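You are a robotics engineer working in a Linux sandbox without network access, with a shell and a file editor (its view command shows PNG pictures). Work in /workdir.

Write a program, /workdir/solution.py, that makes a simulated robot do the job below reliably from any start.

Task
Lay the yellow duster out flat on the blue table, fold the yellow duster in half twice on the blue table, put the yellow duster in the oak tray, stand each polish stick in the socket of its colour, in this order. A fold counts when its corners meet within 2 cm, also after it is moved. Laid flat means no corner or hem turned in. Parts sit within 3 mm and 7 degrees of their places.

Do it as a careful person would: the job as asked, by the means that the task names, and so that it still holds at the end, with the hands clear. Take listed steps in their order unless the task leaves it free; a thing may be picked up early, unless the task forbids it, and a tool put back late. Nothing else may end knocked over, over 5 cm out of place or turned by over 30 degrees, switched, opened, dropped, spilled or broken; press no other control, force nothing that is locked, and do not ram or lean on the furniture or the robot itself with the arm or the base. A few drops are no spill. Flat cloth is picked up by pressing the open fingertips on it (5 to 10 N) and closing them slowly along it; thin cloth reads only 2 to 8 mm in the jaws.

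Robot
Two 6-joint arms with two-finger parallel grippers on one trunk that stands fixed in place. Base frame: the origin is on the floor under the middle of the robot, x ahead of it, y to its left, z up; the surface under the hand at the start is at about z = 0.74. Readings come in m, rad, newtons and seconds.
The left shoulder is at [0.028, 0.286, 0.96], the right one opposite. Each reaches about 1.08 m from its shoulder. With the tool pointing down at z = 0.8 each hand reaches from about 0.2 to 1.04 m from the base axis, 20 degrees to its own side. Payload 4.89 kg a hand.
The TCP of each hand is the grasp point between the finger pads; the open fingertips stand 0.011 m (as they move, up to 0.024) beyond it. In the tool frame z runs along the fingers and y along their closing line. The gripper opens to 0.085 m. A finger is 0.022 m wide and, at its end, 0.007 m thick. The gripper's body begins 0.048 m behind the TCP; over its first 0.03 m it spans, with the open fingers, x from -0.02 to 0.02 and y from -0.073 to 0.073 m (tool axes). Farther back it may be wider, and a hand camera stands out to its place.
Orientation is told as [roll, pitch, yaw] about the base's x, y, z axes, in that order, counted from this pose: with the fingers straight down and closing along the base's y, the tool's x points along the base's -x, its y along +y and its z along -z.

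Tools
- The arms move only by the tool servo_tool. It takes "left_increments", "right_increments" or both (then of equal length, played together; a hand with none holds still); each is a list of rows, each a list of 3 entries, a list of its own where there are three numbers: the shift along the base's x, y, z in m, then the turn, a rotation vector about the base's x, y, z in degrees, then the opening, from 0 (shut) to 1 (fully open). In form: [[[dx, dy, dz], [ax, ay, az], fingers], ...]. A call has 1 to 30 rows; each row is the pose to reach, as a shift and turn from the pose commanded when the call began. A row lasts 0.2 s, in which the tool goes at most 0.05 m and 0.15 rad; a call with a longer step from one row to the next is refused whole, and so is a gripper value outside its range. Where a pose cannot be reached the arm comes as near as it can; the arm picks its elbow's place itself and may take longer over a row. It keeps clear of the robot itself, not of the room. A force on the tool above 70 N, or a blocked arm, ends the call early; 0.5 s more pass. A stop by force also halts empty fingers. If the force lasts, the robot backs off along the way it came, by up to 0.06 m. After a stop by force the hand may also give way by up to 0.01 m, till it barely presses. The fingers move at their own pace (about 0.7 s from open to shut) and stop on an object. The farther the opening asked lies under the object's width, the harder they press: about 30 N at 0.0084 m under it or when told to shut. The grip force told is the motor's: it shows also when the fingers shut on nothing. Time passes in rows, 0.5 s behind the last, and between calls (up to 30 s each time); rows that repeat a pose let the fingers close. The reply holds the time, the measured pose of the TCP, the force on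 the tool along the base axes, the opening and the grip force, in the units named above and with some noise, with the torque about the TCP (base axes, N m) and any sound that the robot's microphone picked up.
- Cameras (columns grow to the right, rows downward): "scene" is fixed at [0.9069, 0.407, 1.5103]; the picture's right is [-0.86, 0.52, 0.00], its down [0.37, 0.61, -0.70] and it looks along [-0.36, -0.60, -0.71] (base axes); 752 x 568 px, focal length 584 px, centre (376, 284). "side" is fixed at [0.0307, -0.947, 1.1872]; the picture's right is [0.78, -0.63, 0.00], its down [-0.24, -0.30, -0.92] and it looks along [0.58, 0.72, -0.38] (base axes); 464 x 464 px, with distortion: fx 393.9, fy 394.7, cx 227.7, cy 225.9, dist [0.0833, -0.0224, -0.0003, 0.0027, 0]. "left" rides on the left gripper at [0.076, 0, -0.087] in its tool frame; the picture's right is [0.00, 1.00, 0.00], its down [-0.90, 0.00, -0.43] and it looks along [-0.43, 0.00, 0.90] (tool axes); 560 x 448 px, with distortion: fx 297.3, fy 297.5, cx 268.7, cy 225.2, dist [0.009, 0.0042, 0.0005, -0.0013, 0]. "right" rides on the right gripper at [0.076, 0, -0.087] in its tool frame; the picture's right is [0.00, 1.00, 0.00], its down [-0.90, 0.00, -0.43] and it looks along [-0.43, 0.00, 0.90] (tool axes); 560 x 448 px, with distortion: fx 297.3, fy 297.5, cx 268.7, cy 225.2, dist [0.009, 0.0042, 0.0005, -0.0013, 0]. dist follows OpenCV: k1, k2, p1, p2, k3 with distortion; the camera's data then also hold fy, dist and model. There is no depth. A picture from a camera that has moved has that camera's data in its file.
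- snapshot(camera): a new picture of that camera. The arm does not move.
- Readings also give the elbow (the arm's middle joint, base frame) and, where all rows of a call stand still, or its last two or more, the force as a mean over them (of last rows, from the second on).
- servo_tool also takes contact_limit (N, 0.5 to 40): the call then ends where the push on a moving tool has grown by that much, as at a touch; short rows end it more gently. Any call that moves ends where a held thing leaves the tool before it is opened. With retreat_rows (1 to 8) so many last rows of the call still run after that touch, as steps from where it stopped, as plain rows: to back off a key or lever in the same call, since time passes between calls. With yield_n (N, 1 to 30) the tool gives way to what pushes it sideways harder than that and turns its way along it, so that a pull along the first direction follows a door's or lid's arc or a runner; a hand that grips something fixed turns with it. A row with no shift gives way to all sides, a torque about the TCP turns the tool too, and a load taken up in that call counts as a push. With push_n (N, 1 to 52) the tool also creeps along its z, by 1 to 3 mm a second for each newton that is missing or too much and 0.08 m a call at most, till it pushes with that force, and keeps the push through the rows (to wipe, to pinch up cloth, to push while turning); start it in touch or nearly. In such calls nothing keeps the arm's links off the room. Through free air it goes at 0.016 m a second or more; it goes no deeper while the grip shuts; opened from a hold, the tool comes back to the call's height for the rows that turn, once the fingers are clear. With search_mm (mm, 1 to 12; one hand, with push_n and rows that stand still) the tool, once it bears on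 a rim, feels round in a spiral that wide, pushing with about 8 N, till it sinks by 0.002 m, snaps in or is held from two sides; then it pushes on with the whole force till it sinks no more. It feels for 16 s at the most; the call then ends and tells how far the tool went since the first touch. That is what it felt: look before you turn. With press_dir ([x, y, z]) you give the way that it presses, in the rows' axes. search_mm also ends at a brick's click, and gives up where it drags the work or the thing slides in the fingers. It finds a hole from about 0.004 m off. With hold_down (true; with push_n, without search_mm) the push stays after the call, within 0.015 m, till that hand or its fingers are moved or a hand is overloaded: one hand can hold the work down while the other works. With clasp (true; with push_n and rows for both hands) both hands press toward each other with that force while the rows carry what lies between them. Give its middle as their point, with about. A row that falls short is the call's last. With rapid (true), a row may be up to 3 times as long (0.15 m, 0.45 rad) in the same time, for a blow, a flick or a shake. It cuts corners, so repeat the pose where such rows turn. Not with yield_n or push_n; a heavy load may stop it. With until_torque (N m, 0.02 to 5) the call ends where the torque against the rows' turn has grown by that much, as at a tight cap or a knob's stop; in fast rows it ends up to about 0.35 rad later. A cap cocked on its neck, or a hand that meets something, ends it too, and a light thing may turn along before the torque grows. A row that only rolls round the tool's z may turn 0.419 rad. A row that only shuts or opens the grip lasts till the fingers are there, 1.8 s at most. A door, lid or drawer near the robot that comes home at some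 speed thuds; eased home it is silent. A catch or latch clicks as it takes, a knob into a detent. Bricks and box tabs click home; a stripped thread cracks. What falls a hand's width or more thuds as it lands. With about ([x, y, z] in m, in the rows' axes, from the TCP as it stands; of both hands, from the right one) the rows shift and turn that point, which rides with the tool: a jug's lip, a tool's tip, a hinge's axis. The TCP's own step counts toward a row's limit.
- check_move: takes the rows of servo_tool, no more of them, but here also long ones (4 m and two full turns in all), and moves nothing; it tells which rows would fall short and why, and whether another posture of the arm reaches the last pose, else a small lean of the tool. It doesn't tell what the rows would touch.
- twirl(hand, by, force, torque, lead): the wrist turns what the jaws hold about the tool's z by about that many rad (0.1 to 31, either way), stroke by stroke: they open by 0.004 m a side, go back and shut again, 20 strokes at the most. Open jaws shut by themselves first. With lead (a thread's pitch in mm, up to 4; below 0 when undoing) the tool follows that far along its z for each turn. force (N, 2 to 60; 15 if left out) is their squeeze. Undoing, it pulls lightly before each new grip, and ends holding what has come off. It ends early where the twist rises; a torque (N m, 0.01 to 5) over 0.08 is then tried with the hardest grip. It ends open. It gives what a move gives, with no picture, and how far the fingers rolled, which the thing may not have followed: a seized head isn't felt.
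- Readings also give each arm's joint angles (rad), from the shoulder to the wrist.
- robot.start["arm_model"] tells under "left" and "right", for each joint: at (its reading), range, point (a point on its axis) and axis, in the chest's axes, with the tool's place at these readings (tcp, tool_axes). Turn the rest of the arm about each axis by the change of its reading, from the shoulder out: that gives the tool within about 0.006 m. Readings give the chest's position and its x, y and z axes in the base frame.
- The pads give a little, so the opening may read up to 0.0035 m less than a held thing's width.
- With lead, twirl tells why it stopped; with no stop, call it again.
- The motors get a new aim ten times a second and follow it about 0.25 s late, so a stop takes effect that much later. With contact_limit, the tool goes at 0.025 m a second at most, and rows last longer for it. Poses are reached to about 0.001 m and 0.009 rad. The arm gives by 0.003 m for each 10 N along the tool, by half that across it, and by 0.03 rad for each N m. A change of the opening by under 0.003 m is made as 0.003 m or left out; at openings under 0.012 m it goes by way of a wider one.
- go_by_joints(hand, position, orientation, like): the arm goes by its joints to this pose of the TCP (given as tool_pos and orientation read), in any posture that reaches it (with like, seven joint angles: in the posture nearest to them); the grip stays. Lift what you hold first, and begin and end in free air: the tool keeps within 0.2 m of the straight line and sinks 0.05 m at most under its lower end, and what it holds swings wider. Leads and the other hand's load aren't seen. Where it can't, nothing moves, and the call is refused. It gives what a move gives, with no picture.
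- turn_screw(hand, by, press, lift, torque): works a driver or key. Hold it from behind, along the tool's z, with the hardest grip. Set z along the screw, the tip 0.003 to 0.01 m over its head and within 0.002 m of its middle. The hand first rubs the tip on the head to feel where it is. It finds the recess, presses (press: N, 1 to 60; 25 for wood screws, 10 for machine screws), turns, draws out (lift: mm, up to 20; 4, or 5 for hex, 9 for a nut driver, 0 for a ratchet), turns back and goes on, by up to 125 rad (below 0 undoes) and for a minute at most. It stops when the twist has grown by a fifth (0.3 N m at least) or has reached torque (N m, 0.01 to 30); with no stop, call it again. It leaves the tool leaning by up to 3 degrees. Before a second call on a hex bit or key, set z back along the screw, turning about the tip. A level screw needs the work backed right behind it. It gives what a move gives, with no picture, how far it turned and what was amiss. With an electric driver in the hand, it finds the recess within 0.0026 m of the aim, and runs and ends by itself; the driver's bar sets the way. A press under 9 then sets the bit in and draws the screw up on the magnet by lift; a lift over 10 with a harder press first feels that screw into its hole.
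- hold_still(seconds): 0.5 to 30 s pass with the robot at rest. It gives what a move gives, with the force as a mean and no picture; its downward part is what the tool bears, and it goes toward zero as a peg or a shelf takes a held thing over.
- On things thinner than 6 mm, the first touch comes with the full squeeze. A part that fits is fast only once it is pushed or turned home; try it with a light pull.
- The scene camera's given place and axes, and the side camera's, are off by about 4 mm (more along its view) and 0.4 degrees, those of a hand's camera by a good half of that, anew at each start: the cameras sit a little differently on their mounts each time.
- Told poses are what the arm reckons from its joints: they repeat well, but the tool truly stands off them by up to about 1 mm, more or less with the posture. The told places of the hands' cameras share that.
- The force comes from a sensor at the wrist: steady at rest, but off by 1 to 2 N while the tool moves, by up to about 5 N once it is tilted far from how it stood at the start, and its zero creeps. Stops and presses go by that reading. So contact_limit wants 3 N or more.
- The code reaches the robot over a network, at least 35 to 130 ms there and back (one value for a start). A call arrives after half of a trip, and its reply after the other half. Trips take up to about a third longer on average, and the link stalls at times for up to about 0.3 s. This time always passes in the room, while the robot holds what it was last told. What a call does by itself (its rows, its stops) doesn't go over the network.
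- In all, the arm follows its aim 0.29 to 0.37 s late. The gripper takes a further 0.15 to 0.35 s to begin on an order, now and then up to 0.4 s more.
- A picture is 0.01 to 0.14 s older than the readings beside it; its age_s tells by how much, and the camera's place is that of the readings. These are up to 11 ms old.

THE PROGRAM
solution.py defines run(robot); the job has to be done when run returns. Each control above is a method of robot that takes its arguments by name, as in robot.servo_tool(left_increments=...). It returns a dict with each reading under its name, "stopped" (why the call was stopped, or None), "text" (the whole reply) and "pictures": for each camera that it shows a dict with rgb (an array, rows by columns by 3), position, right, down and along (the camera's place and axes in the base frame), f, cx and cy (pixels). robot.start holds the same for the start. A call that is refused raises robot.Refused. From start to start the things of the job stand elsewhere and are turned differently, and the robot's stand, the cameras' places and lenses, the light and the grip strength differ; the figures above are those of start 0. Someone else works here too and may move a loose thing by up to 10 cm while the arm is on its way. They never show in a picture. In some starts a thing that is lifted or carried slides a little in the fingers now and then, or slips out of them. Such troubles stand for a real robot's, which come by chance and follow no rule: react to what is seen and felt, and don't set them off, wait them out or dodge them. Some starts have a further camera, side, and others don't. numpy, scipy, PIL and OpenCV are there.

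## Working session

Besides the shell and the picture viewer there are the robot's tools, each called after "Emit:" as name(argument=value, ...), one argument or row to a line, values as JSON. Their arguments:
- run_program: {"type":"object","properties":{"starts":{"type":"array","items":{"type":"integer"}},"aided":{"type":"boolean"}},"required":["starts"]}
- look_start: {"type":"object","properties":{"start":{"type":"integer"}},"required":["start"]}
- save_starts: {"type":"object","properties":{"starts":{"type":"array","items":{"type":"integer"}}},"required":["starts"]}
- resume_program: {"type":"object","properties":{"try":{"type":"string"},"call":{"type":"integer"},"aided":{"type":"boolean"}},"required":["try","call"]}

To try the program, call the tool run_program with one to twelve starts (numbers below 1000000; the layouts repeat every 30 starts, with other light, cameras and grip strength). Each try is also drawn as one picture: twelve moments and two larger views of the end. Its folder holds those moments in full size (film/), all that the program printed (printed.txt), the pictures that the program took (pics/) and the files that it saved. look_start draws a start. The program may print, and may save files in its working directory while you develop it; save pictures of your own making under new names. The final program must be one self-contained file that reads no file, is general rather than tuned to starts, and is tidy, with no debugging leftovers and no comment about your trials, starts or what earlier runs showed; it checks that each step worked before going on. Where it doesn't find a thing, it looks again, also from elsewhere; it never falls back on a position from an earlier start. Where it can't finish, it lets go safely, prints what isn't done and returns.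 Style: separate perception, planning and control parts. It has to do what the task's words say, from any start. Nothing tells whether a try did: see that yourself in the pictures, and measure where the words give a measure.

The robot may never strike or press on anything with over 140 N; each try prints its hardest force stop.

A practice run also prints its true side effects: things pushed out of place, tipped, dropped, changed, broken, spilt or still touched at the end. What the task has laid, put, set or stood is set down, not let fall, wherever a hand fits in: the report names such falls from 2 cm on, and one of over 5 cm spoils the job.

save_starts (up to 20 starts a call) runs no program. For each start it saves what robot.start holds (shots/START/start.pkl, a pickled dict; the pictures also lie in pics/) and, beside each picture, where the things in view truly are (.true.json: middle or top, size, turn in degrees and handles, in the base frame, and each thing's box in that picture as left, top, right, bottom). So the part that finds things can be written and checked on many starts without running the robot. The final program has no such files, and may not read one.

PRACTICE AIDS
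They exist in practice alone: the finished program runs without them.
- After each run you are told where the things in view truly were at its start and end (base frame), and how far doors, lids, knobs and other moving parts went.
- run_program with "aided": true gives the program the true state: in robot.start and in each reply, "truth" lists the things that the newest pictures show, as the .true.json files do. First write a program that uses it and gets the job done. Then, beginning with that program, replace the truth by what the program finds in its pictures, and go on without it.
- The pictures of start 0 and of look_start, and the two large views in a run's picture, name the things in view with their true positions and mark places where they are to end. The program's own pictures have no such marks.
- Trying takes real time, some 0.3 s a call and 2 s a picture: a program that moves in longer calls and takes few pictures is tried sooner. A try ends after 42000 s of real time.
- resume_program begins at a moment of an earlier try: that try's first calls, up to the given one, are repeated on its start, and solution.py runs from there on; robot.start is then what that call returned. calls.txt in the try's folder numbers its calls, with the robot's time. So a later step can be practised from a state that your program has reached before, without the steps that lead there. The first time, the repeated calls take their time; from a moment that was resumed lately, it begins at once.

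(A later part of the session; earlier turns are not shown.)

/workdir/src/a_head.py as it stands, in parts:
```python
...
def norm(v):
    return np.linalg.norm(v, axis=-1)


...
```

Emit:
run_program(
  starts=[502,503,504,505,506,507,508,509,510,511,512,513],
)

```text
start 502: the program ran to its end; ended at 2636 s after 1024 calls; force stops 0; side effects: none; picture: runs/100_start502/film.png
truly, at the start (base frame, m): yellow duster middle [0.519, -0.005, 0.759], its own corners [[0.582, 0.039, 0.741], [0.554, -0.099, 0.741], [0.48, 0.003, 0.791], [0.507, 0.075, 0.741]], 31% lying open; blue table top [0.748, -0.255, 0.74], turned -90.0 degrees; duster tray top [0.536, -0.569, 0.745], turned -94.0 degrees; red polish stick middle [0.721, -0.059, 0.77], turned 165.0 degrees; white polish stick middle [0.839, 0.014, 0.77], turned 119.0 degrees; green polish stick middle [0.737, 0.144, 0.77], turned -117.0 degrees; blue polish stick middle [0.881, -0.174, 0.77], turned -71.0 degrees; oak tray middle [0.536, -0.569, 0.754], turned -94.0 degrees; polish stick stand middle [0.738, -0.545, 0.754], turned -90.0 degrees
truly, at the end (base frame, m): yellow duster middle [0.529, -0.572, 0.749], its own corners [[0.469, -0.493, 0.749], [0.465, -0.503, 0.746], [0.468, -0.499, 0.752], [0.468, -0.494, 0.75]], 27% lying open; blue table top [0.748, -0.255, 0.74], turned -90.0 degrees; duster tray top [0.536, -0.569, 0.745], turned -94.0 degrees; red polish stick middle [0.738, -0.472, 0.778], turned 167.0 degrees; white polish stick middle [0.738, -0.52, 0.778], turned 121.0 degrees; green polish stick middle [0.739, -0.569, 0.778], turned -119.0 degrees; blue polish stick middle [0.738, -0.616, 0.778], turned -78.0 degrees; oak tray middle [0.536,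 -0.569, 0.754], turned -94.0 degrees
The duster did not come out truly folded.
The duster did not come out truly folded.
The duster did not come out truly folded.
A stick slipped out of the fingers; it is looked for and taken again.
Done: the duster is folded and in the tray, and the sticks stand in their sockets.

start 503: the program ran to its end; ended at 793 s after 355 calls; force stops 0; side effects: none; picture: runs/100_start503/film.png
truly, at the start (base frame, m): yellow duster middle [0.528, 0.192, 0.756], its own corners [[0.578, 0.254, 0.741], [0.6, 0.12, 0.741], [0.479, 0.199, 0.77], [0.498, 0.257, 0.741]], 36% lying open; blue table top [0.748, -0.105, 0.74], turned -90.0 degrees; duster tray top [0.537, -0.317, 0.745], turned -90.0 degrees; red polish stick middle [0.843, 0.163, 0.77], turned -162.0 degrees; white polish stick middle [0.751, 0.166, 0.77], turned -9.0 degrees; green polish stick middle [0.832, 0.1, 0.77], turned 41.0 degrees; blue polish stick middle [0.664, 0.338, 0.77], turned -72.0 degrees; oak tray middle [0.537, -0.317, 0.754], turned -90.0 degrees; polish stick stand middle [0.738, -0.395, 0.754], turned -90.0 degrees
truly, at the end (base frame, m): yellow duster middle [0.529, -0.319, 0.749], its own corners [[0.46, -0.249, 0.748], [0.461, -0.248, 0.746], [0.458, -0.257, 0.746], [0.458, -0.253, 0.752]], 27% lying open; blue table top [0.748, -0.105, 0.74], turned -90.0 degrees; duster tray top [0.537, -0.317, 0.745], turned -90.0 degrees; red polish stick middle [0.738, -0.323, 0.778], turned -162.0 degrees; white polish stick middle [0.738, -0.37, 0.778], turned -10.0 degrees; green polish stick middle [0.739, -0.419, 0.778], turned 40.0 degrees; blue polish stick middle [0.738, -0.467, 0.778], turned -72.0 degrees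; oak tray middle [0.537, -0.317, 0.754], turned -90.0 degrees
Done: the duster is folded and in the tray, and the sticks stand in their sockets.

start 504: the program ran to its end; ended at 554 s after 273 calls; force stops 0; side effects: none; picture: runs/100_start504/film.png
truly, at the start (base frame, m): yellow duster middle [0.436, 0.198, 0.759], its own corners [[0.476, 0.247, 0.746], [0.463, 0.11, 0.741], [0.401, 0.219, 0.772], [0.432, 0.293, 0.741]], 31% lying open; blue table top [0.648, -0.105, 0.74], turned -90.0 degrees; duster tray top [0.446, -0.379, 0.745], turned -100.0 degrees; red polish stick middle [0.488, -0.026, 0.77], turned 156.0 degrees; white polish stick middle [0.744, 0.094, 0.77], turned -131.0 degrees; green polish stick middle [0.567, 0.374, 0.77], turned 115.0 degrees; blue polish stick middle [0.763, -0.038, 0.77], turned -125.0 degrees; polish stick stand middle [0.638, -0.395, 0.754], turned -90.0 degrees; oak tray middle [0.446, -0.379, 0.754], turned -100.0 degrees
truly, at the end (base frame, m): yellow duster middle [0.441, -0.38, 0.749], its own corners [[0.387, -0.298, 0.747], [0.386, -0.3, 0.751], [0.384, -0.305, 0.753], [0.391, -0.301, 0.746]], 27% lying open; blue table top [0.648, -0.105, 0.74], turned -90.0 degrees; duster tray top [0.446, -0.379, 0.745], turned -100.0 degrees; red polish stick middle [0.638, -0.323, 0.778], turned 155.0 degrees; white polish stick middle [0.638, -0.371, 0.778], turned -130.0 degrees; green polish stick middle [0.638, -0.419, 0.778], turned 116.0 degrees; blue polish stick middle [0.639, -0.466, 0.778], turned -124.0 degrees; oak tray middle [0.446, -0.379, 0.754], turned -100.0 degrees; polish stick stand middle [0.638, -0.395, 0.754], turned -90.0 degrees
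Done: the duster is folded and in the tray, and the sticks stand in their sockets.

start 505: the program ran to its end; ended at 1068 s after 455 calls; force stops 0; side effects: none; picture: runs/100_start505/film.png
truly, at the start (base frame, m): yellow duster middle [0.507, 0.191, 0.759], its own corners [[0.554, 0.25, 0.741], [0.558, 0.11, 0.741], [0.468, 0.203, 0.781], [0.478, 0.275, 0.741]], 33% lying open; blue table top [0.748, -0.105, 0.74], turned -90.0 degrees; duster tray top [0.526, -0.379, 0.745], turned -90.0 degrees; red polish stick middle [0.78, 0.041, 0.77], turned -174.0 degrees; white polish stick middle [0.852, 0.103, 0.77], turned 71.0 degrees; green polish stick middle [0.715, 0.294, 0.77], turned -104.0 degrees; blue polish stick middle [0.771, 0.143, 0.77], turned -19.0 degrees; oak tray middle [0.526, -0.379, 0.754], turned -90.0 degrees; polish stick stand middle [0.738, -0.395, 0.754], turned -90.0 degrees
truly, at the end (base frame, m): yellow duster middle [0.525, -0.38, 0.749], its own corners [[0.455, -0.309, 0.747], [0.459, -0.309, 0.746], [0.455, -0.315, 0.746], [0.455, -0.315, 0.758]], 27% lying open; blue table top [0.748, -0.105, 0.74], turned -90.0 degrees; duster tray top [0.526, -0.379, 0.745], turned -90.0 degrees; red polish stick middle [0.738, -0.323, 0.778], turned -175.0 degrees; white polish stick middle [0.738, -0.372, 0.778], turned 70.0 degrees; green polish stick middle [0.738, -0.42, 0.778], turned -104.0 degrees; blue polish stick middle [0.738, -0.467, 0.778], turned -20.0 degrees; oak tray middle [0.526, -0.379, 0.754], turned -90.0 degrees
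The duster did not come out truly folded.
Done: the duster is folded and in the tray, and the sticks stand in their sockets.

start 506: the program ran to its end; ended at 1520 s after 632 calls; force stops 0; side effects: none; picture: runs/100_start506/film.png
truly, at the start (base frame, m): yellow duster middle [0.529, 0.141, 0.762], its own corners [[0.578, 0.195, 0.741], [0.581, 0.065, 0.741], [0.497, 0.146, 0.799], [0.495, 0.211, 0.741]], 28% lying open; blue table top [0.748, -0.155, 0.74], turned -90.0 degrees; duster tray top [0.561, -0.339, 0.745], turned -97.0 degrees; red polish stick middle [0.69, -0.042, 0.77], turned -3.0 degrees; white polish stick middle [0.805, 0.134, 0.77], turned 132.0 degrees; green polish stick middle [0.972, -0.088, 0.77], turned 178.0 degrees; blue polish stick middle [0.76, 0.004, 0.77], turned 15.0 degrees; oak tray middle [0.561, -0.339, 0.754], turned -97.0 degrees
truly, at the end (base frame, m): yellow duster middle [0.557, -0.34, 0.749], its own corners [[0.498, -0.259, 0.748], [0.499, -0.266, 0.753], [0.491, -0.27, 0.746], [0.499, -0.263, 0.746]], 27% lying open; blue table top [0.748, -0.155, 0.74], turned -90.0 degrees; duster tray top [0.561, -0.339, 0.745], turned -97.0 degrees; red polish stick middle [0.738, -0.373, 0.778], turned -4.0 degrees; white polish stick middle [0.738, -0.421, 0.778], turned 132.0 degrees; green polish stick middle [0.738, -0.469, 0.778], turned 177.0 degrees; blue polish stick middle [0.738, -0.516, 0.778], turned 15.0 degrees; oak tray middle [0.561, -0.339, 0.754], turned -97.0 degrees
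The duster slipped out of a hand.
The duster slipped out of a hand.
The duster did not come out truly folded.
Done: the duster is folded and in the tray, and the sticks stand in their sockets.

start 507: the program ran to its end; ended at 621 s after 299 calls; force stops 0; side effects: none; picture: runs/100_start507/film.png
truly, at the start (base frame, m): yellow duster middle [0.535, 0.213, 0.758], its own corners [[0.603, 0.257, 0.745], [0.553, 0.104, 0.741], [0.501, 0.212, 0.791], [0.499, 0.295, 0.741]], 33% lying open; blue table top [0.698, -0.105, 0.74], turned -90.0 degrees; duster tray top [0.525, -0.44, 0.745], turned -83.0 degrees; red polish stick middle [0.718, 0.099, 0.77], turned 61.0 degrees; white polish stick middle [0.795, 0.0, 0.77], turned -163.0 degrees; green polish stick middle [0.818, 0.249, 0.77], turned 142.0 degrees; blue polish stick middle [0.637, 0.27, 0.77], turned -34.0 degrees; polish stick stand middle [0.688, -0.395, 0.754], turned -90.0 degrees; oak tray middle [0.525, -0.44, 0.754], turned -83.0 degrees
truly, at the end (base frame, m): yellow duster middle [0.52, -0.442, 0.749], its own corners [[0.441, -0.384, 0.748], [0.443, -0.384, 0.75], [0.441, -0.391, 0.746], [0.442, -0.383, 0.746]], 27% lying open; blue table top [0.698, -0.105, 0.74], turned -90.0 degrees; duster tray top [0.525, -0.44, 0.745], turned -83.0 degrees; red polish stick middle [0.689, -0.323, 0.778], turned 60.0 degrees; white polish stick middle [0.688, -0.371, 0.778], turned -165.0 degrees; green polish stick middle [0.688, -0.419, 0.778], turned 143.0 degrees; blue polish stick middle [0.688, -0.466, 0.778], turned -35.0 degrees; oak tray middle [0.525, -0.44, 0.754], turned -83.0 degrees
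Done: the duster is folded and in the tray, and the sticks stand in their sockets.

start 508: the program ran to its end; ended at 631 s after 300 calls; force stops 0; side effects: none; picture: runs/100_start508/film.png
truly, at the start (base frame, m): yellow duster middle [0.633, 0.122, 0.758], its own corners [[0.694, 0.174, 0.741], [0.7, 0.04, 0.741], [0.572, 0.111, 0.781], [0.598, 0.17, 0.741]], 34% lying open; blue table top [0.848, -0.155, 0.74], turned -90.0 degrees; duster tray top [0.636, -0.372, 0.745], turned -89.0 degrees; red polish stick middle [0.863, 0.199, 0.77], turned 41.0 degrees; white polish stick middle [0.746, -0.032, 0.77], turned -109.0 degrees; green polish stick middle [0.81, 0.312, 0.77], turned 68.0 degrees; blue polish stick middle [0.97, -0.09, 0.77], turned -96.0 degrees; oak tray middle [0.636, -0.372, 0.754], turned -89.0 degrees
truly, at the end (base frame, m): yellow duster middle [0.632, -0.373, 0.749], its own corners [[0.558, -0.438, 0.748], [0.561, -0.432, 0.746], [0.566, -0.444, 0.752], [0.558, -0.44, 0.75]], 27% lying open; blue table top [0.848, -0.155, 0.74], turned -90.0 degrees; duster tray top [0.636, -0.372, 0.745], turned -89.0 degrees; red polish stick middle [0.839, -0.373, 0.778], turned 41.0 degrees; white polish stick middle [0.838, -0.42, 0.778], turned -109.0 degrees; green polish stick middle [0.838, -0.47, 0.778], turned 68.0 degrees; blue polish stick middle [0.839, -0.516, 0.778], turned -98.0 degrees; oak tray middle [0.636, -0.372, 0.754], turned -89.0 degrees
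Done: the duster is folded and in the tray, and the sticks stand in their sockets.

start 509: the program ran to its end; ended at 964 s after 435 calls; force stops 0; side effects: none; picture: runs/100_start509/film.png
truly, at the start (base frame, m): yellow duster middle [0.541, 0.213, 0.761], its own corners [[0.607, 0.247, 0.741], [0.56, 0.114, 0.741], [0.497, 0.223, 0.783], [0.532, 0.286, 0.741]], 31% lying open; blue table top [0.698, -0.005, 0.74], turned -90.0 degrees; duster tray top [0.506, -0.329, 0.745], turned -104.0 degrees; red polish stick middle [0.901, 0.128, 0.77], turned 175.0 degrees; white polish stick middle [0.737, 0.235, 0.77], turned 159.0 degrees; green polish stick middle [0.557, 0.377, 0.77], turned -45.0 degrees; blue polish stick middle [0.759, 0.4, 0.77], turned 103.0 degrees; oak tray middle [0.506, -0.329, 0.754], turned -104.0 degrees; polish stick stand middle [0.688, -0.295, 0.754], turned -90.0 degrees
truly, at the end (base frame, m): yellow duster middle [0.506, -0.331, 0.749], its own corners [[0.467, -0.244, 0.747], [0.463, -0.248, 0.746], [0.456, -0.249, 0.749], [0.462, -0.241, 0.746]], 27% lying open; blue table top [0.698, -0.005, 0.74], turned -90.0 degrees; duster tray top [0.506, -0.329, 0.745], turned -104.0 degrees; red polish stick middle [0.688, -0.223, 0.778], turned 174.0 degrees; white polish stick middle [0.688, -0.272, 0.778], turned 159.0 degrees; green polish stick middle [0.688, -0.32, 0.778], turned -45.0 degrees; blue polish stick middle [0.688, -0.368, 0.778], turned 103.0 degrees; oak tray middle [0.506, -0.329, 0.754], turned -104.0 degrees
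Done: the duster is folded and in the tray, and the sticks stand in their sockets.

start 510: the program ran to its end; ended at 882 s after 384 calls; force stops 0; side effects: none; picture: runs/100_start510/film.png
truly, at the start (base frame, m): yellow duster middle [0.487, -0.053, 0.76], its own corners [[0.517, 0.044, 0.742], [0.574, -0.115, 0.741], [0.405, -0.068, 0.77], [0.454, 0.042, 0.741]], 35% lying open; blue table top [0.698, -0.255, 0.74], turned -90.0 degrees; duster tray top [0.517, -0.584, 0.745], turned -97.0 degrees; red polish stick middle [0.795, 0.106, 0.77], turned 141.0 degrees; white polish stick middle [0.885, -0.003, 0.77], turned 74.0 degrees; green polish stick middle [0.699, 0.087, 0.77], turned -125.0 degrees; blue polish stick middle [0.632, 0.179, 0.77], turned -30.0 degrees; polish stick stand middle [0.688, -0.545, 0.754], turned -90.0 degrees; oak tray middle [0.517, -0.584, 0.754], turned -97.0 degrees
truly, at the end (base frame, m): yellow duster middle [0.518, -0.587, 0.749], its own corners [[0.465, -0.506, 0.747], [0.464, -0.507, 0.758], [0.46, -0.512, 0.755], [0.462, -0.511, 0.746]], 27% lying open; blue table top [0.698, -0.255, 0.74], turned -90.0 degrees; duster tray top [0.517, -0.584, 0.745], turned -97.0 degrees; red polish stick middle [0.688, -0.473, 0.778], turned 142.0 degrees; white polish stick middle [0.689, -0.52, 0.778], turned 74.0 degrees; green polish stick middle [0.689, -0.569, 0.778], turned -124.0 degrees; blue polish stick middle [0.688, -0.617, 0.778], turned -32.0 degrees; oak tray middle [0.517, -0.584, 0.754], turned -97.0 degrees; polish stick stand middle [0.688, -0.545, 0.754], turned -90.0 degrees
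Done: the duster is folded and in the tray, and the sticks stand in their sockets.

start 511: the program ran to its end; ended at 554 s after 273 calls; force stops 0; side effects: none; picture: runs/100_start511/film.png
truly, at the start (base frame, m): yellow duster middle [0.486, 0.227, 0.758], its own corners [[0.535, 0.279, 0.741], [0.533, 0.14, 0.741], [0.447, 0.232, 0.782], [0.448, 0.306, 0.741]], 35% lying open; blue table top [0.648, -0.055, 0.74], turned -90.0 degrees; duster tray top [0.464, -0.326, 0.745], turned -95.0 degrees; red polish stick middle [0.619, 0.07, 0.77], turned -119.0 degrees; white polish stick middle [0.634, 0.364, 0.77], turned -109.0 degrees; green polish stick middle [0.709, 0.196, 0.77], turned -141.0 degrees; blue polish stick middle [0.727, 0.38, 0.77], turned 157.0 degrees; polish stick stand middle [0.638, -0.345, 0.754], turned -90.0 degrees; oak tray middle [0.464, -0.326, 0.754], turned -95.0 degrees
truly, at the end (base frame, m): yellow duster middle [0.464, -0.326, 0.749], its own corners [[0.402, -0.253, 0.751], [0.41, -0.246, 0.749], [0.405, -0.247, 0.747], [0.402, -0.252, 0.746]], 27% lying open; blue table top [0.648, -0.055, 0.74], turned -90.0 degrees; duster tray top [0.464, -0.326, 0.745], turned -95.0 degrees; red polish stick middle [0.638, -0.272, 0.778], turned -119.0 degrees; white polish stick middle [0.638, -0.322, 0.778], turned -104.0 degrees; green polish stick middle [0.639, -0.37, 0.778], turned -144.0 degrees; blue polish stick middle [0.639, -0.417, 0.778], turned 157.0 degrees; oak tray middle [0.464, -0.326, 0.754], turned -95.0 degrees; polish stick stand middle [0.638, -0.345, 0.754], turned -90.0 degrees
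Done: the duster is folded and in the tray, and the sticks stand in their sockets.

start 512: the program ran to its end; ended at 1153 s after 466 calls; force stops 0; side effects: none; picture: runs/100_start512/film.png
truly, at the start (base frame, m): yellow duster middle [0.718, 0.658, 0.768], its own corners [[0.714, 0.7, 0.741], [0.79, 0.6, 0.741], [0.66, 0.626, 0.78], [0.701, 0.708, 0.741]], 22% lying open; blue table top [0.848, 0.345, 0.74], turned -90.0 degrees; duster tray top [0.645, 0.072, 0.745], turned -81.0 degrees; red polish stick middle [0.971, 0.662, 0.77], turned -11.0 degrees; white polish stick middle [0.807, 0.353, 0.77], turned 119.0 degrees; green polish stick middle [0.879, 0.485, 0.77], turned -137.0 degrees; blue polish stick middle [0.76, 0.722, 0.77], turned 41.0 degrees; oak tray middle [0.645, 0.072, 0.754], turned -81.0 degrees; polish stick stand middle [0.838, 0.055, 0.754], turned -90.0 degrees
truly, at the end (base frame, m): yellow duster middle [0.642, 0.068, 0.749], its own corners [[0.563, 0.124, 0.752], [0.564, 0.129, 0.749], [0.567, 0.129, 0.748], [0.566, 0.125, 0.746]], 27% lying open; blue table top [0.848, 0.345, 0.74], turned -90.0 degrees; duster tray top [0.645, 0.072, 0.745], turned -81.0 degrees; red polish stick middle [0.838, 0.126, 0.778], turned -11.0 degrees; white polish stick middle [0.838, 0.079, 0.778], turned 120.0 degrees; green polish stick middle [0.838, 0.03, 0.778], turned -138.0 degrees; blue polish stick middle [0.839, -0.018, 0.778], turned 40.0 degrees
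Done: the duster is folded and in the tray, and the sticks stand in their sockets.

start 513: the program ran to its end; ended at 736 s after 343 calls; force stops 0; side effects: none; picture: runs/100_start513/film.png
truly, at the start (base frame, m): yellow duster middle [0.432, 0.181, 0.759], its own corners [[0.487, 0.233, 0.741], [0.461, 0.085, 0.741], [0.419, 0.15, 0.766], [0.421, 0.258, 0.751]], 30% lying open; blue table top [0.648, -0.055, 0.74], turned -90.0 degrees; duster tray top [0.452, -0.393, 0.745], turned -81.0 degrees; red polish stick middle [0.74, 0.219, 0.77], turned -138.0 degrees; white polish stick middle [0.717, 0.046, 0.77], turned 5.0 degrees; green polish stick middle [0.536, 0.004, 0.77], turned 135.0 degrees; blue polish stick middle [0.681, 0.404, 0.77], turned 15.0 degrees; polish stick stand middle [0.638, -0.345, 0.754], turned -90.0 degrees; oak tray middle [0.452, -0.393, 0.754], turned -81.0 degrees
truly, at the end (base frame, m): yellow duster middle [0.45, -0.395, 0.749], its own corners [[0.376, -0.332, 0.748], [0.373, -0.339, 0.746], [0.377, -0.335, 0.751], [0.377, -0.329, 0.749]], 27% lying open; blue table top [0.648, -0.055, 0.74], turned -90.0 degrees; duster tray top [0.452, -0.393, 0.745], turned -81.0 degrees; red polish stick middle [0.634, -0.273, 0.778], turned -139.0 degrees; white polish stick middle [0.635, -0.32, 0.778], turned 5.0 degrees; green polish stick middle [0.636, -0.369, 0.778], turned 136.0 degrees; blue polish stick middle [0.637, -0.417, 0.778], turned 16.0 degrees; oak tray middle [0.452, -0.393, 0.754], turned -81.0 degrees; polish stick stand middle [0.635, -0.344, 0.754], turned -89.0 degrees
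Done: the duster is folded and in the tray, and the sticks stand in their sockets.
```

```bash
cd /workdir
python3 - <<'E'
import numpy as np
C={502:[[0.469,-0.493,0.749],[0.465,-0.503,0.746],[0.468,-0.499,0.752],[0.468,-0.494,0.75]],
503:[[0.46,-0.249,0.748],[0.461,-0.248,0.746],[0.458,-0.257,0.746],[0.458,-0.253,0.752]],
504:[[0.387,-0.298,0.747],[0.386,-0.3,0.751],[0.384,-0.305,0.753],[0.391,-0.301,0.746]],
505:[[0.455,-0.309,0.747],[0.459,-0.309,0.746],[0.455,-0.315,0.746],[0.455,-0.315,0.758]],
506:[[0.498,-0.259,0.748],[0.499,-0.266,0.753],[0.491,-0.27,0.746],[0.499,-0.263,0.746]],
507:[[0.441,-0.384,0.748],[0.443,-0.384,0.75],[0.441,-0.391,0.746],[0.442,-0.383,0.746]],
508:[[0.558,-0.438,0.748],[0.561,-0.432,0.746],[0.566,-0.444,0.752],[0.558,-0.44,0.75]],
509:[[0.467,-0.244,0.747],[0.463,-0.248,0.746],[0.456,-0.249,0.749],[0.462,-0.241,0.746]],
510:[[0.465,-0.506,0.747],[0.464,-0.507,0.758],[0.46,-0.512,0.755],[0.462,-0.511,0.746]],
511:[[0.402,-0.253,0.751],[0.41,-0.246,0.749],[0.405,-0.247,0.747],[0.402,-0.252,0.746]],
512:[[0.563,0.124,0.752],[0.564,0.129,0.749],[0.567,0.129,0.748],[0.566,0.125,0.746]],
513:[[0.376,-0.332,0.748],[0.373,-0.339,0.746],[0.377,-0.335,0.751],[0.377,-0.329,0.749]]}
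print({k:round(float(np.linalg.norm(np.array(c)[:,None]-np.array(c),axis=2).max()*1e3),1) for k,c in C.items()})
E
python3 dev/t50.py 100; python3 dev/t52.py 100
```

```text
{502: 11.2, 503: 9.5, 504: 10.7, 505: 14.0, 506: 13.2, 507: 8.3, 508: 14.3, 509: 12.2, 510: 12.8, 511: 10.8, 512: 7.5, 513: 11.2}
runs/100_start505 12x 123
runs/100_start502 12x 12123x 123
runs/100_start506 12x 123
```

View /workdir/v/stages_100.jpg

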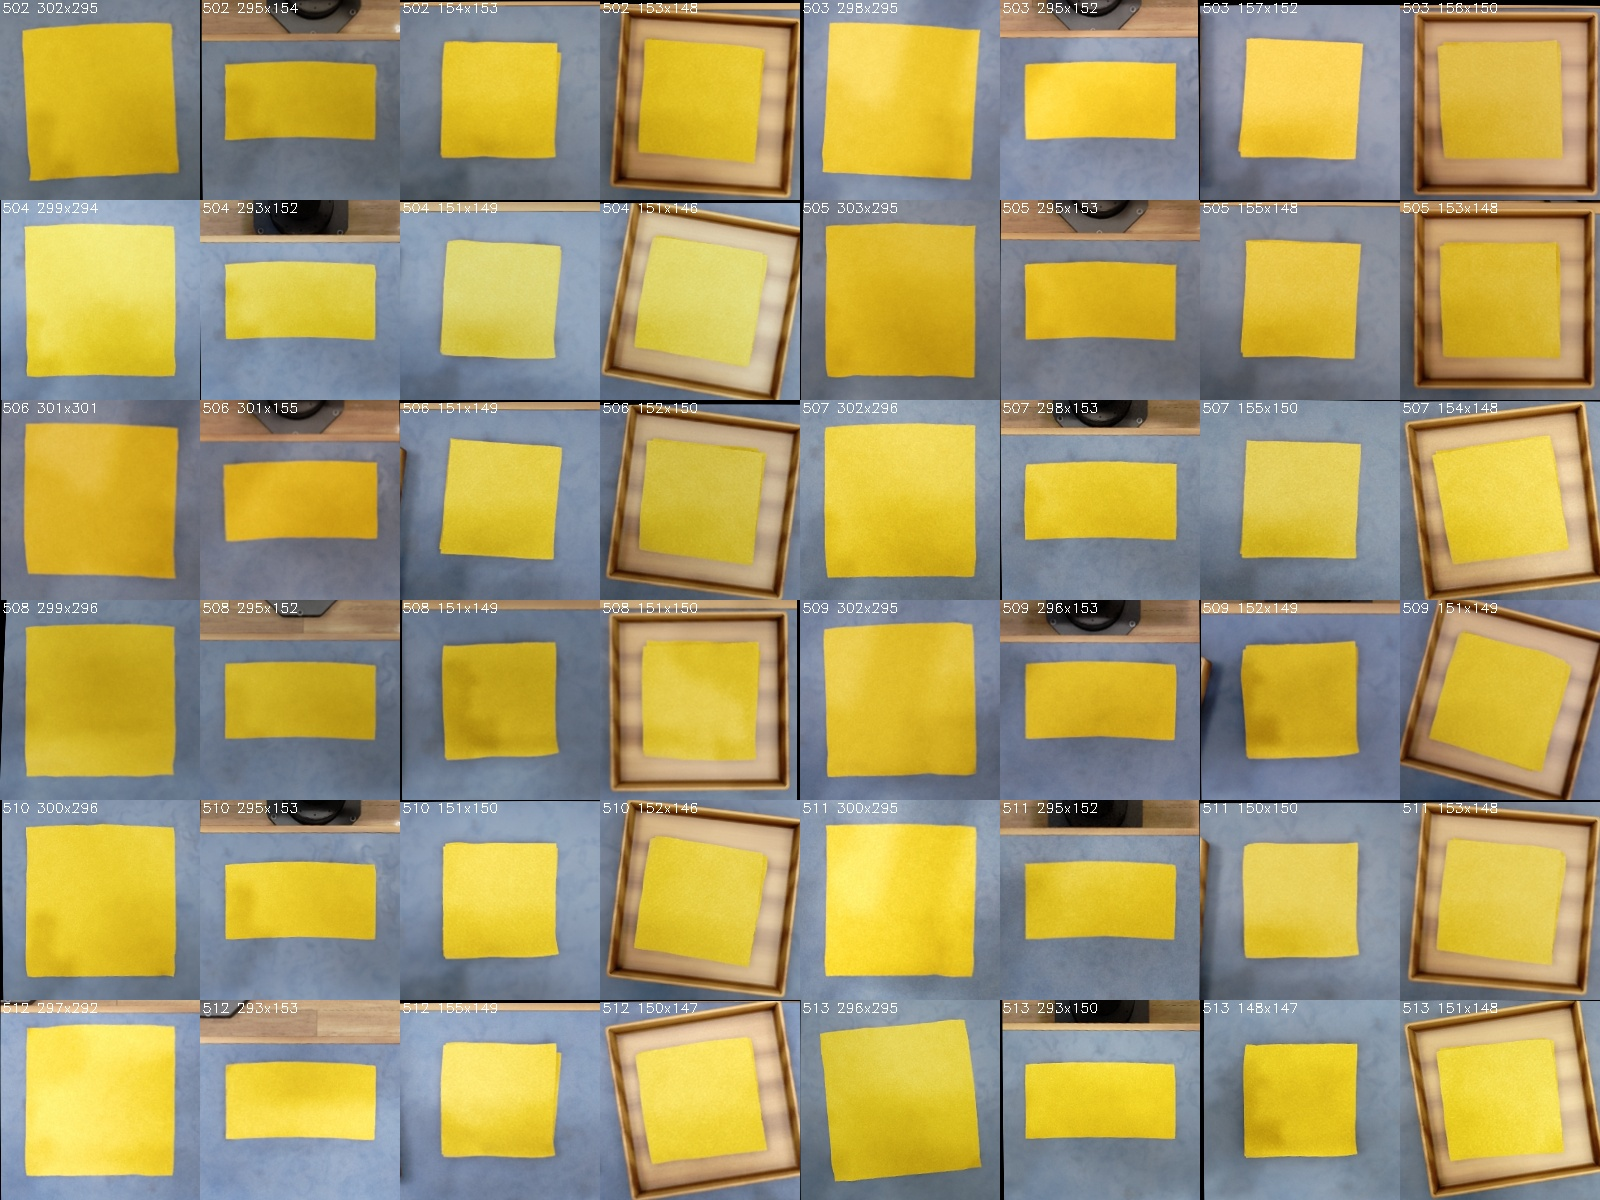

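View /workdir/v/b.jpg

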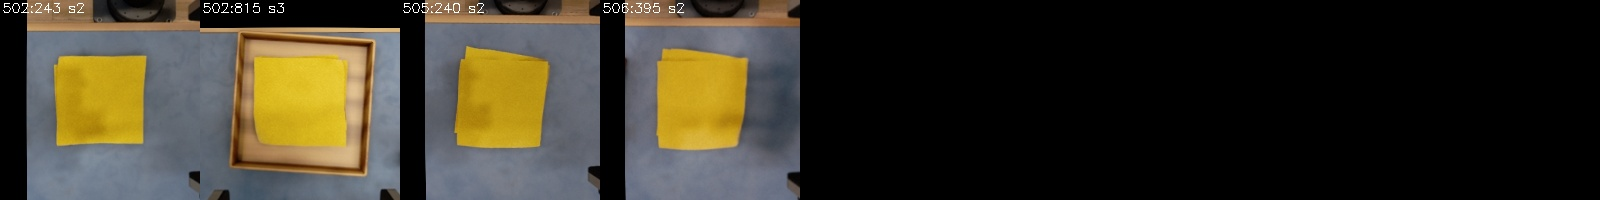

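```bash
cd /workdir; tail -95 runs/100_start513/calls.txt | awk '{printf "%s:%.1f%s ", $1, $2-p, ($4=="snapshot"?"S":""); p=$2} END{print ""}'; grep -n "def sight_socket" -A36 src/e_job.py; grep -n "NARROW_SEARCH.*=\|RIM_LEVEL.*=" src/*.py
```

```text
249:551.5 250:1.2 251:0.1S 252:1.7 253:0.0S 254:1.8 255:0.1S 256:1.7 257:2.1 258:1.5 259:1.9 260:1.5 261:0.0S 262:1.9 263:1.5 264:2.7 265:19.3 266:1.7 267:1.0 268:1.9 269:0.1S 270:1.4 271:0.1S 272:5.0 273:1.5 274:0.0S 275:5.2 276:1.3 277:2.1 278:1.9 279:5.1 280:1.0 281:0.1S 282:1.8 283:1.5 284:2.7 285:1.7 286:1.0 287:1.9 288:0.1S 289:1.6 290:0.0S 291:5.0 292:1.5 293:0.0S 294:4.3 295:2.7 296:2.1 297:1.9 298:1.4 299:1.3 300:1.3 301:1.0 302:5.1 303:0.1S 304:3.4 305:2.1 306:1.9 307:5.3 308:1.5 309:0.1S 310:1.7 311:2.3 312:1.3 313:1.0 314:2.0 315:0.0S 316:1.4 317:0.2S 318:3.4 319:0.0S 320:2.5 321:2.1 322:1.9 323:2.3 324:1.2 325:1.3 326:1.1 327:4.7 328:0.0S 329:5.4 330:1.3 331:2.1 332:2.1 333:4.5 334:1.9 335:0.0S 336:1.9 337:1.5 338:2.7 339:1.6 340:1.1 341:1.9 342:0.1S 343:3.4 
284:    def sight_socket(self, hand, colour, yaw):
285-        """Looks straight down at the socket past the held stick; False if the stick is lost."""
286-        scene = self.scene
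287-        for _ in range(3):
288-            expected = scene.stand.sockets[colour]
289-            if not self.carry(hand, [socket_look_pose(hand, expected, yaw)]):
290-                return False
291-            if seen := find_socket(self.arms.view(hand), colour, scene.table):
292-                log("seen", colour, (seen.place - expected) * 1000, seen.fit)  #dbg
293-                scene.stand = scene.stand.moved_to(colour, seen.place)
294-            if norm(scene.stand.sockets[colour] - expected) < 0.008:
295-                break
296-        return True
297-
298-    def push_home(self, hand, colour, yaw, search_mm):
299-        """Lowers the stick, feels for the hole if it meets the rim, and lets go only if it has sunk in."""
300-        arms, scene = self.arms, self.scene
301-        seated = stick_pose(scene.stand.sockets[colour], yaw, 0, opening=0).moved(rise=SOCKET_FLOOR)
302-        if not self.carry(hand, [seated.moved(rise=0.077), seated.moved(rise=0.03)]):
303-            return
304-        arms.move({hand: [seated.moved(rise=-0.006)]}, contact_limit=4)
305-        peek(arms, hand); log("touch", (arms.pose(hand).point - seated.point) * 1000, truth_of(colour + " polish stick"))  #dbg
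306-        for too_high, feeling in ((0.002, {}), (RIM_LEVEL, {"search_mm": search_mm})):
307-            if arms.pose(hand).height > seated.height + too_high:
308-                arms.play({hand: [arms.pose(hand)] * 10}, push_n=10, **feeling)
309-                peek(arms, hand); log("search", feeling, (arms.pose(hand).point - seated.point) * 1000, truth_of(colour + " polish stick"))  #dbg
310-        if arms.pose(hand).height > seated.height + RIM_LEVEL:
311-            self.carry(hand, [arms.pose(hand).moved(rise=0.025), seated.moved(rise=0.077)])
312-        else:
313-            scene.stand = scene.stand.moved_to(colour, arms.pose(hand).point[:2])
314-            scene.sticks[colour] = Stick(scene.stand.sockets[colour], None, 1.0)
315-            arms.let_go([hand], 0.038)
316-
317-    def insert_all(self):
318-        scene = self.scene
319-        for hand, colour in {self.inserting_hand(colour): colour for colour in COLOURS}.items():
320-            place = scene.locate_socket(colour, hand).place
src/c_plan.py:548:RIM_LEVEL = 0.012                                   # a stick that stops higher than this over its seat is on the rim
src/c_plan.py:549:NARROW_SEARCH, WIDE_SEARCH = 2, 5                   # in mm; the wide one may drag the stand along
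```

View /workdir/runs/100_start513/film.png

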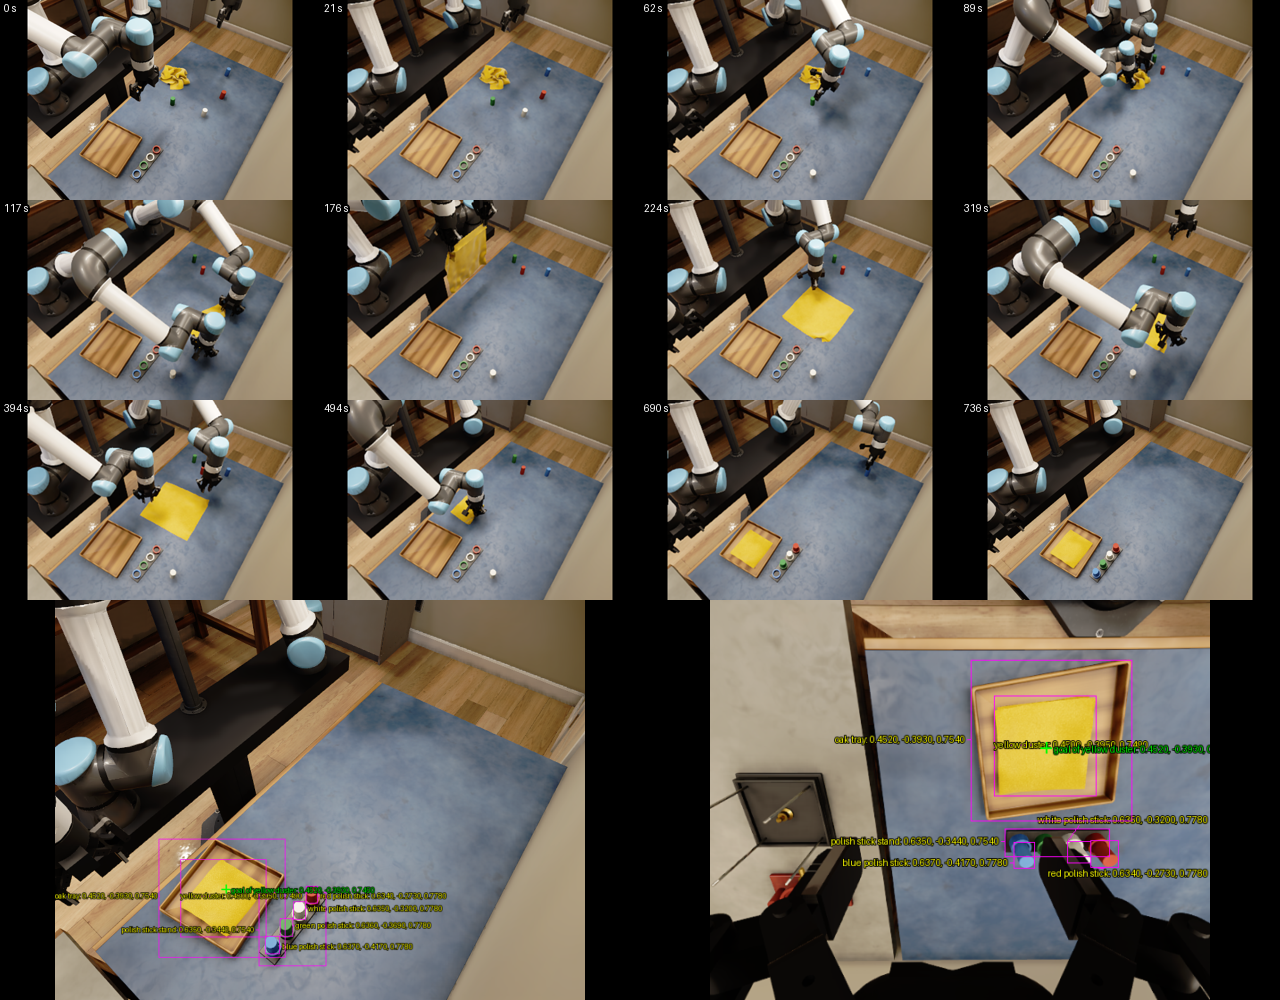

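Emit:
run_program(
  starts=[514,515,516,517,518,519,520,521,522,523,524,525],
)

```text
start 514: the simulator could not run this start; take another

start 515: the simulator could not run this start; take another

start 516: the simulator could not run this start; take another

start 517: the simulator could not run this start; take another

start 518: the simulator could not run this start; take another

start 519: the simulator could not run this start; take another

start 520: the simulator could not run this start; take another

start 521: the simulator could not run this start; take another

start 522: the simulator could not run this start; take another

start 523: the simulator could not run this start; take another

start 524: the simulator could not run this start; take another

start 525: the program ran to its end; ended at 70 s after 44 calls; force stops 0; side effects: none; picture: runs/101_start525/film.png
truly, at the start (base frame, m): yellow duster middle [0.478, 0.253, 0.762], its own corners [[0.495, 0.328, 0.741], [0.563, 0.192, 0.743], [0.401, 0.243, 0.777], [0.436, 0.341, 0.741]], 30% lying open; blue table top [0.698, -0.005, 0.74], turned -90.0 degrees; duster tray top [0.493, -0.238, 0.745], turned -94.0 degrees; red polish stick middle [0.807, 0.317, 0.77], turned 101.0 degrees; white polish stick middle [0.794, 0.236, 0.77], turned -46.0 degrees; green polish stick middle [0.785, 0.389, 0.77], turned -8.0 degrees; blue polish stick middle [0.711, 0.376, 0.77], turned -98.0 degrees; oak tray middle [0.493, -0.238, 0.754], turned -94.0 degrees; polish stick stand middle [0.688, -0.295, 0.754], turned -90.0 degrees
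truly, at the end (base frame, m): yellow duster middle [0.478, 0.253, 0.762], its own corners [[0.495, 0.328, 0.741], [0.563, 0.192, 0.743], [0.401, 0.243, 0.777], [0.436, 0.341, 0.741]], 30% lying open; blue table top [0.698, -0.005, 0.74], turned -90.0 degrees; duster tray top [0.493, -0.238, 0.745], turned -94.0 degrees; red polish stick middle [0.807, 0.317, 0.77], turned 101.0 degrees; white polish stick middle [0.794, 0.236, 0.77], turned -46.0 degrees; green polish stick middle [0.785, 0.389, 0.77], turned -8.0 degrees; blue polish stick middle [0.711, 0.376, 0.77], turned -98.0 degrees
Stopped because the tray was not found: the duster is not folded and in the tray and the sticks are not all in their sockets.
```

```bash
cd /workdir; df -h . /tmp | cat; free -m; du -sh runs; ls runs | tail -14; ls runs/101_start525/pics; cat runs/101_start514/printed.txt 2>/dev/null | tail -3; tail -2 runs/101_start514/calls.txt 2>/dev/null
python3 - <<'E'
import glob,cv2,numpy as np
fs=sorted(glob.glob('runs/101_start525/pics/*.png')); ims=[]
for f in fs:
    im=cv2.resize(cv2.imread(f),(320,256)); cv2.putText(im,f.split('/')[-1],(2,14),0,.5,(255,255,255),1); ims.append(im)
ims+=[ims[0]*0]*(-len(ims)%5); cv2.imwrite('v/b.jpg',np.vstack([np.hstack(ims[i:i+5]) for i in range(0,len(ims),5)]))
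E
```

```text
Filesystem      Size  Used Avail Use% Mounted on
/dev/vda        252G   11G   71G  14% /
/dev/vda        252G   11G   71G  14% /
               total        used        free      shared  buff/cache   available
Mem:            3984         371        3598          13         278        3613
Swap:              0           0           0
8.4G	runs
100_start512
100_start513
101_start514
101_start515
101_start516
101_start517
101_start518
101_start519
101_start520
101_start521
101_start522
101_start523
101_start524
101_start525
000_left.json
000_left.png
000_right.json
000_right.png
000_scene.json
000_scene.png
000_side.json
000_side.png
002_left.json
002_left.png
005_left.json
005_left.png
007_right.json
007_right.png
010_right.json
010_right.png
012_left.json
012_left.png
015_left.json
015_left.png
017_right.json
017_right.png
020_right.json
020_right.png
022_right.json
022_right.png
023_scene.json
023_scene.png
025_left.json
025_left.png
028_left.json
028_left.png
030_right.json
030_right.png
033_right.json
033_right.png
035_left.json
035_left.png
038_left.json
038_left.png
040_right.json
040_right.png
043_right.json
043_right.png
045_left.json
045_left.png
048_left.json
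048_left.png
050_right.json
050_right.png
053_right.json
053_right.png
```

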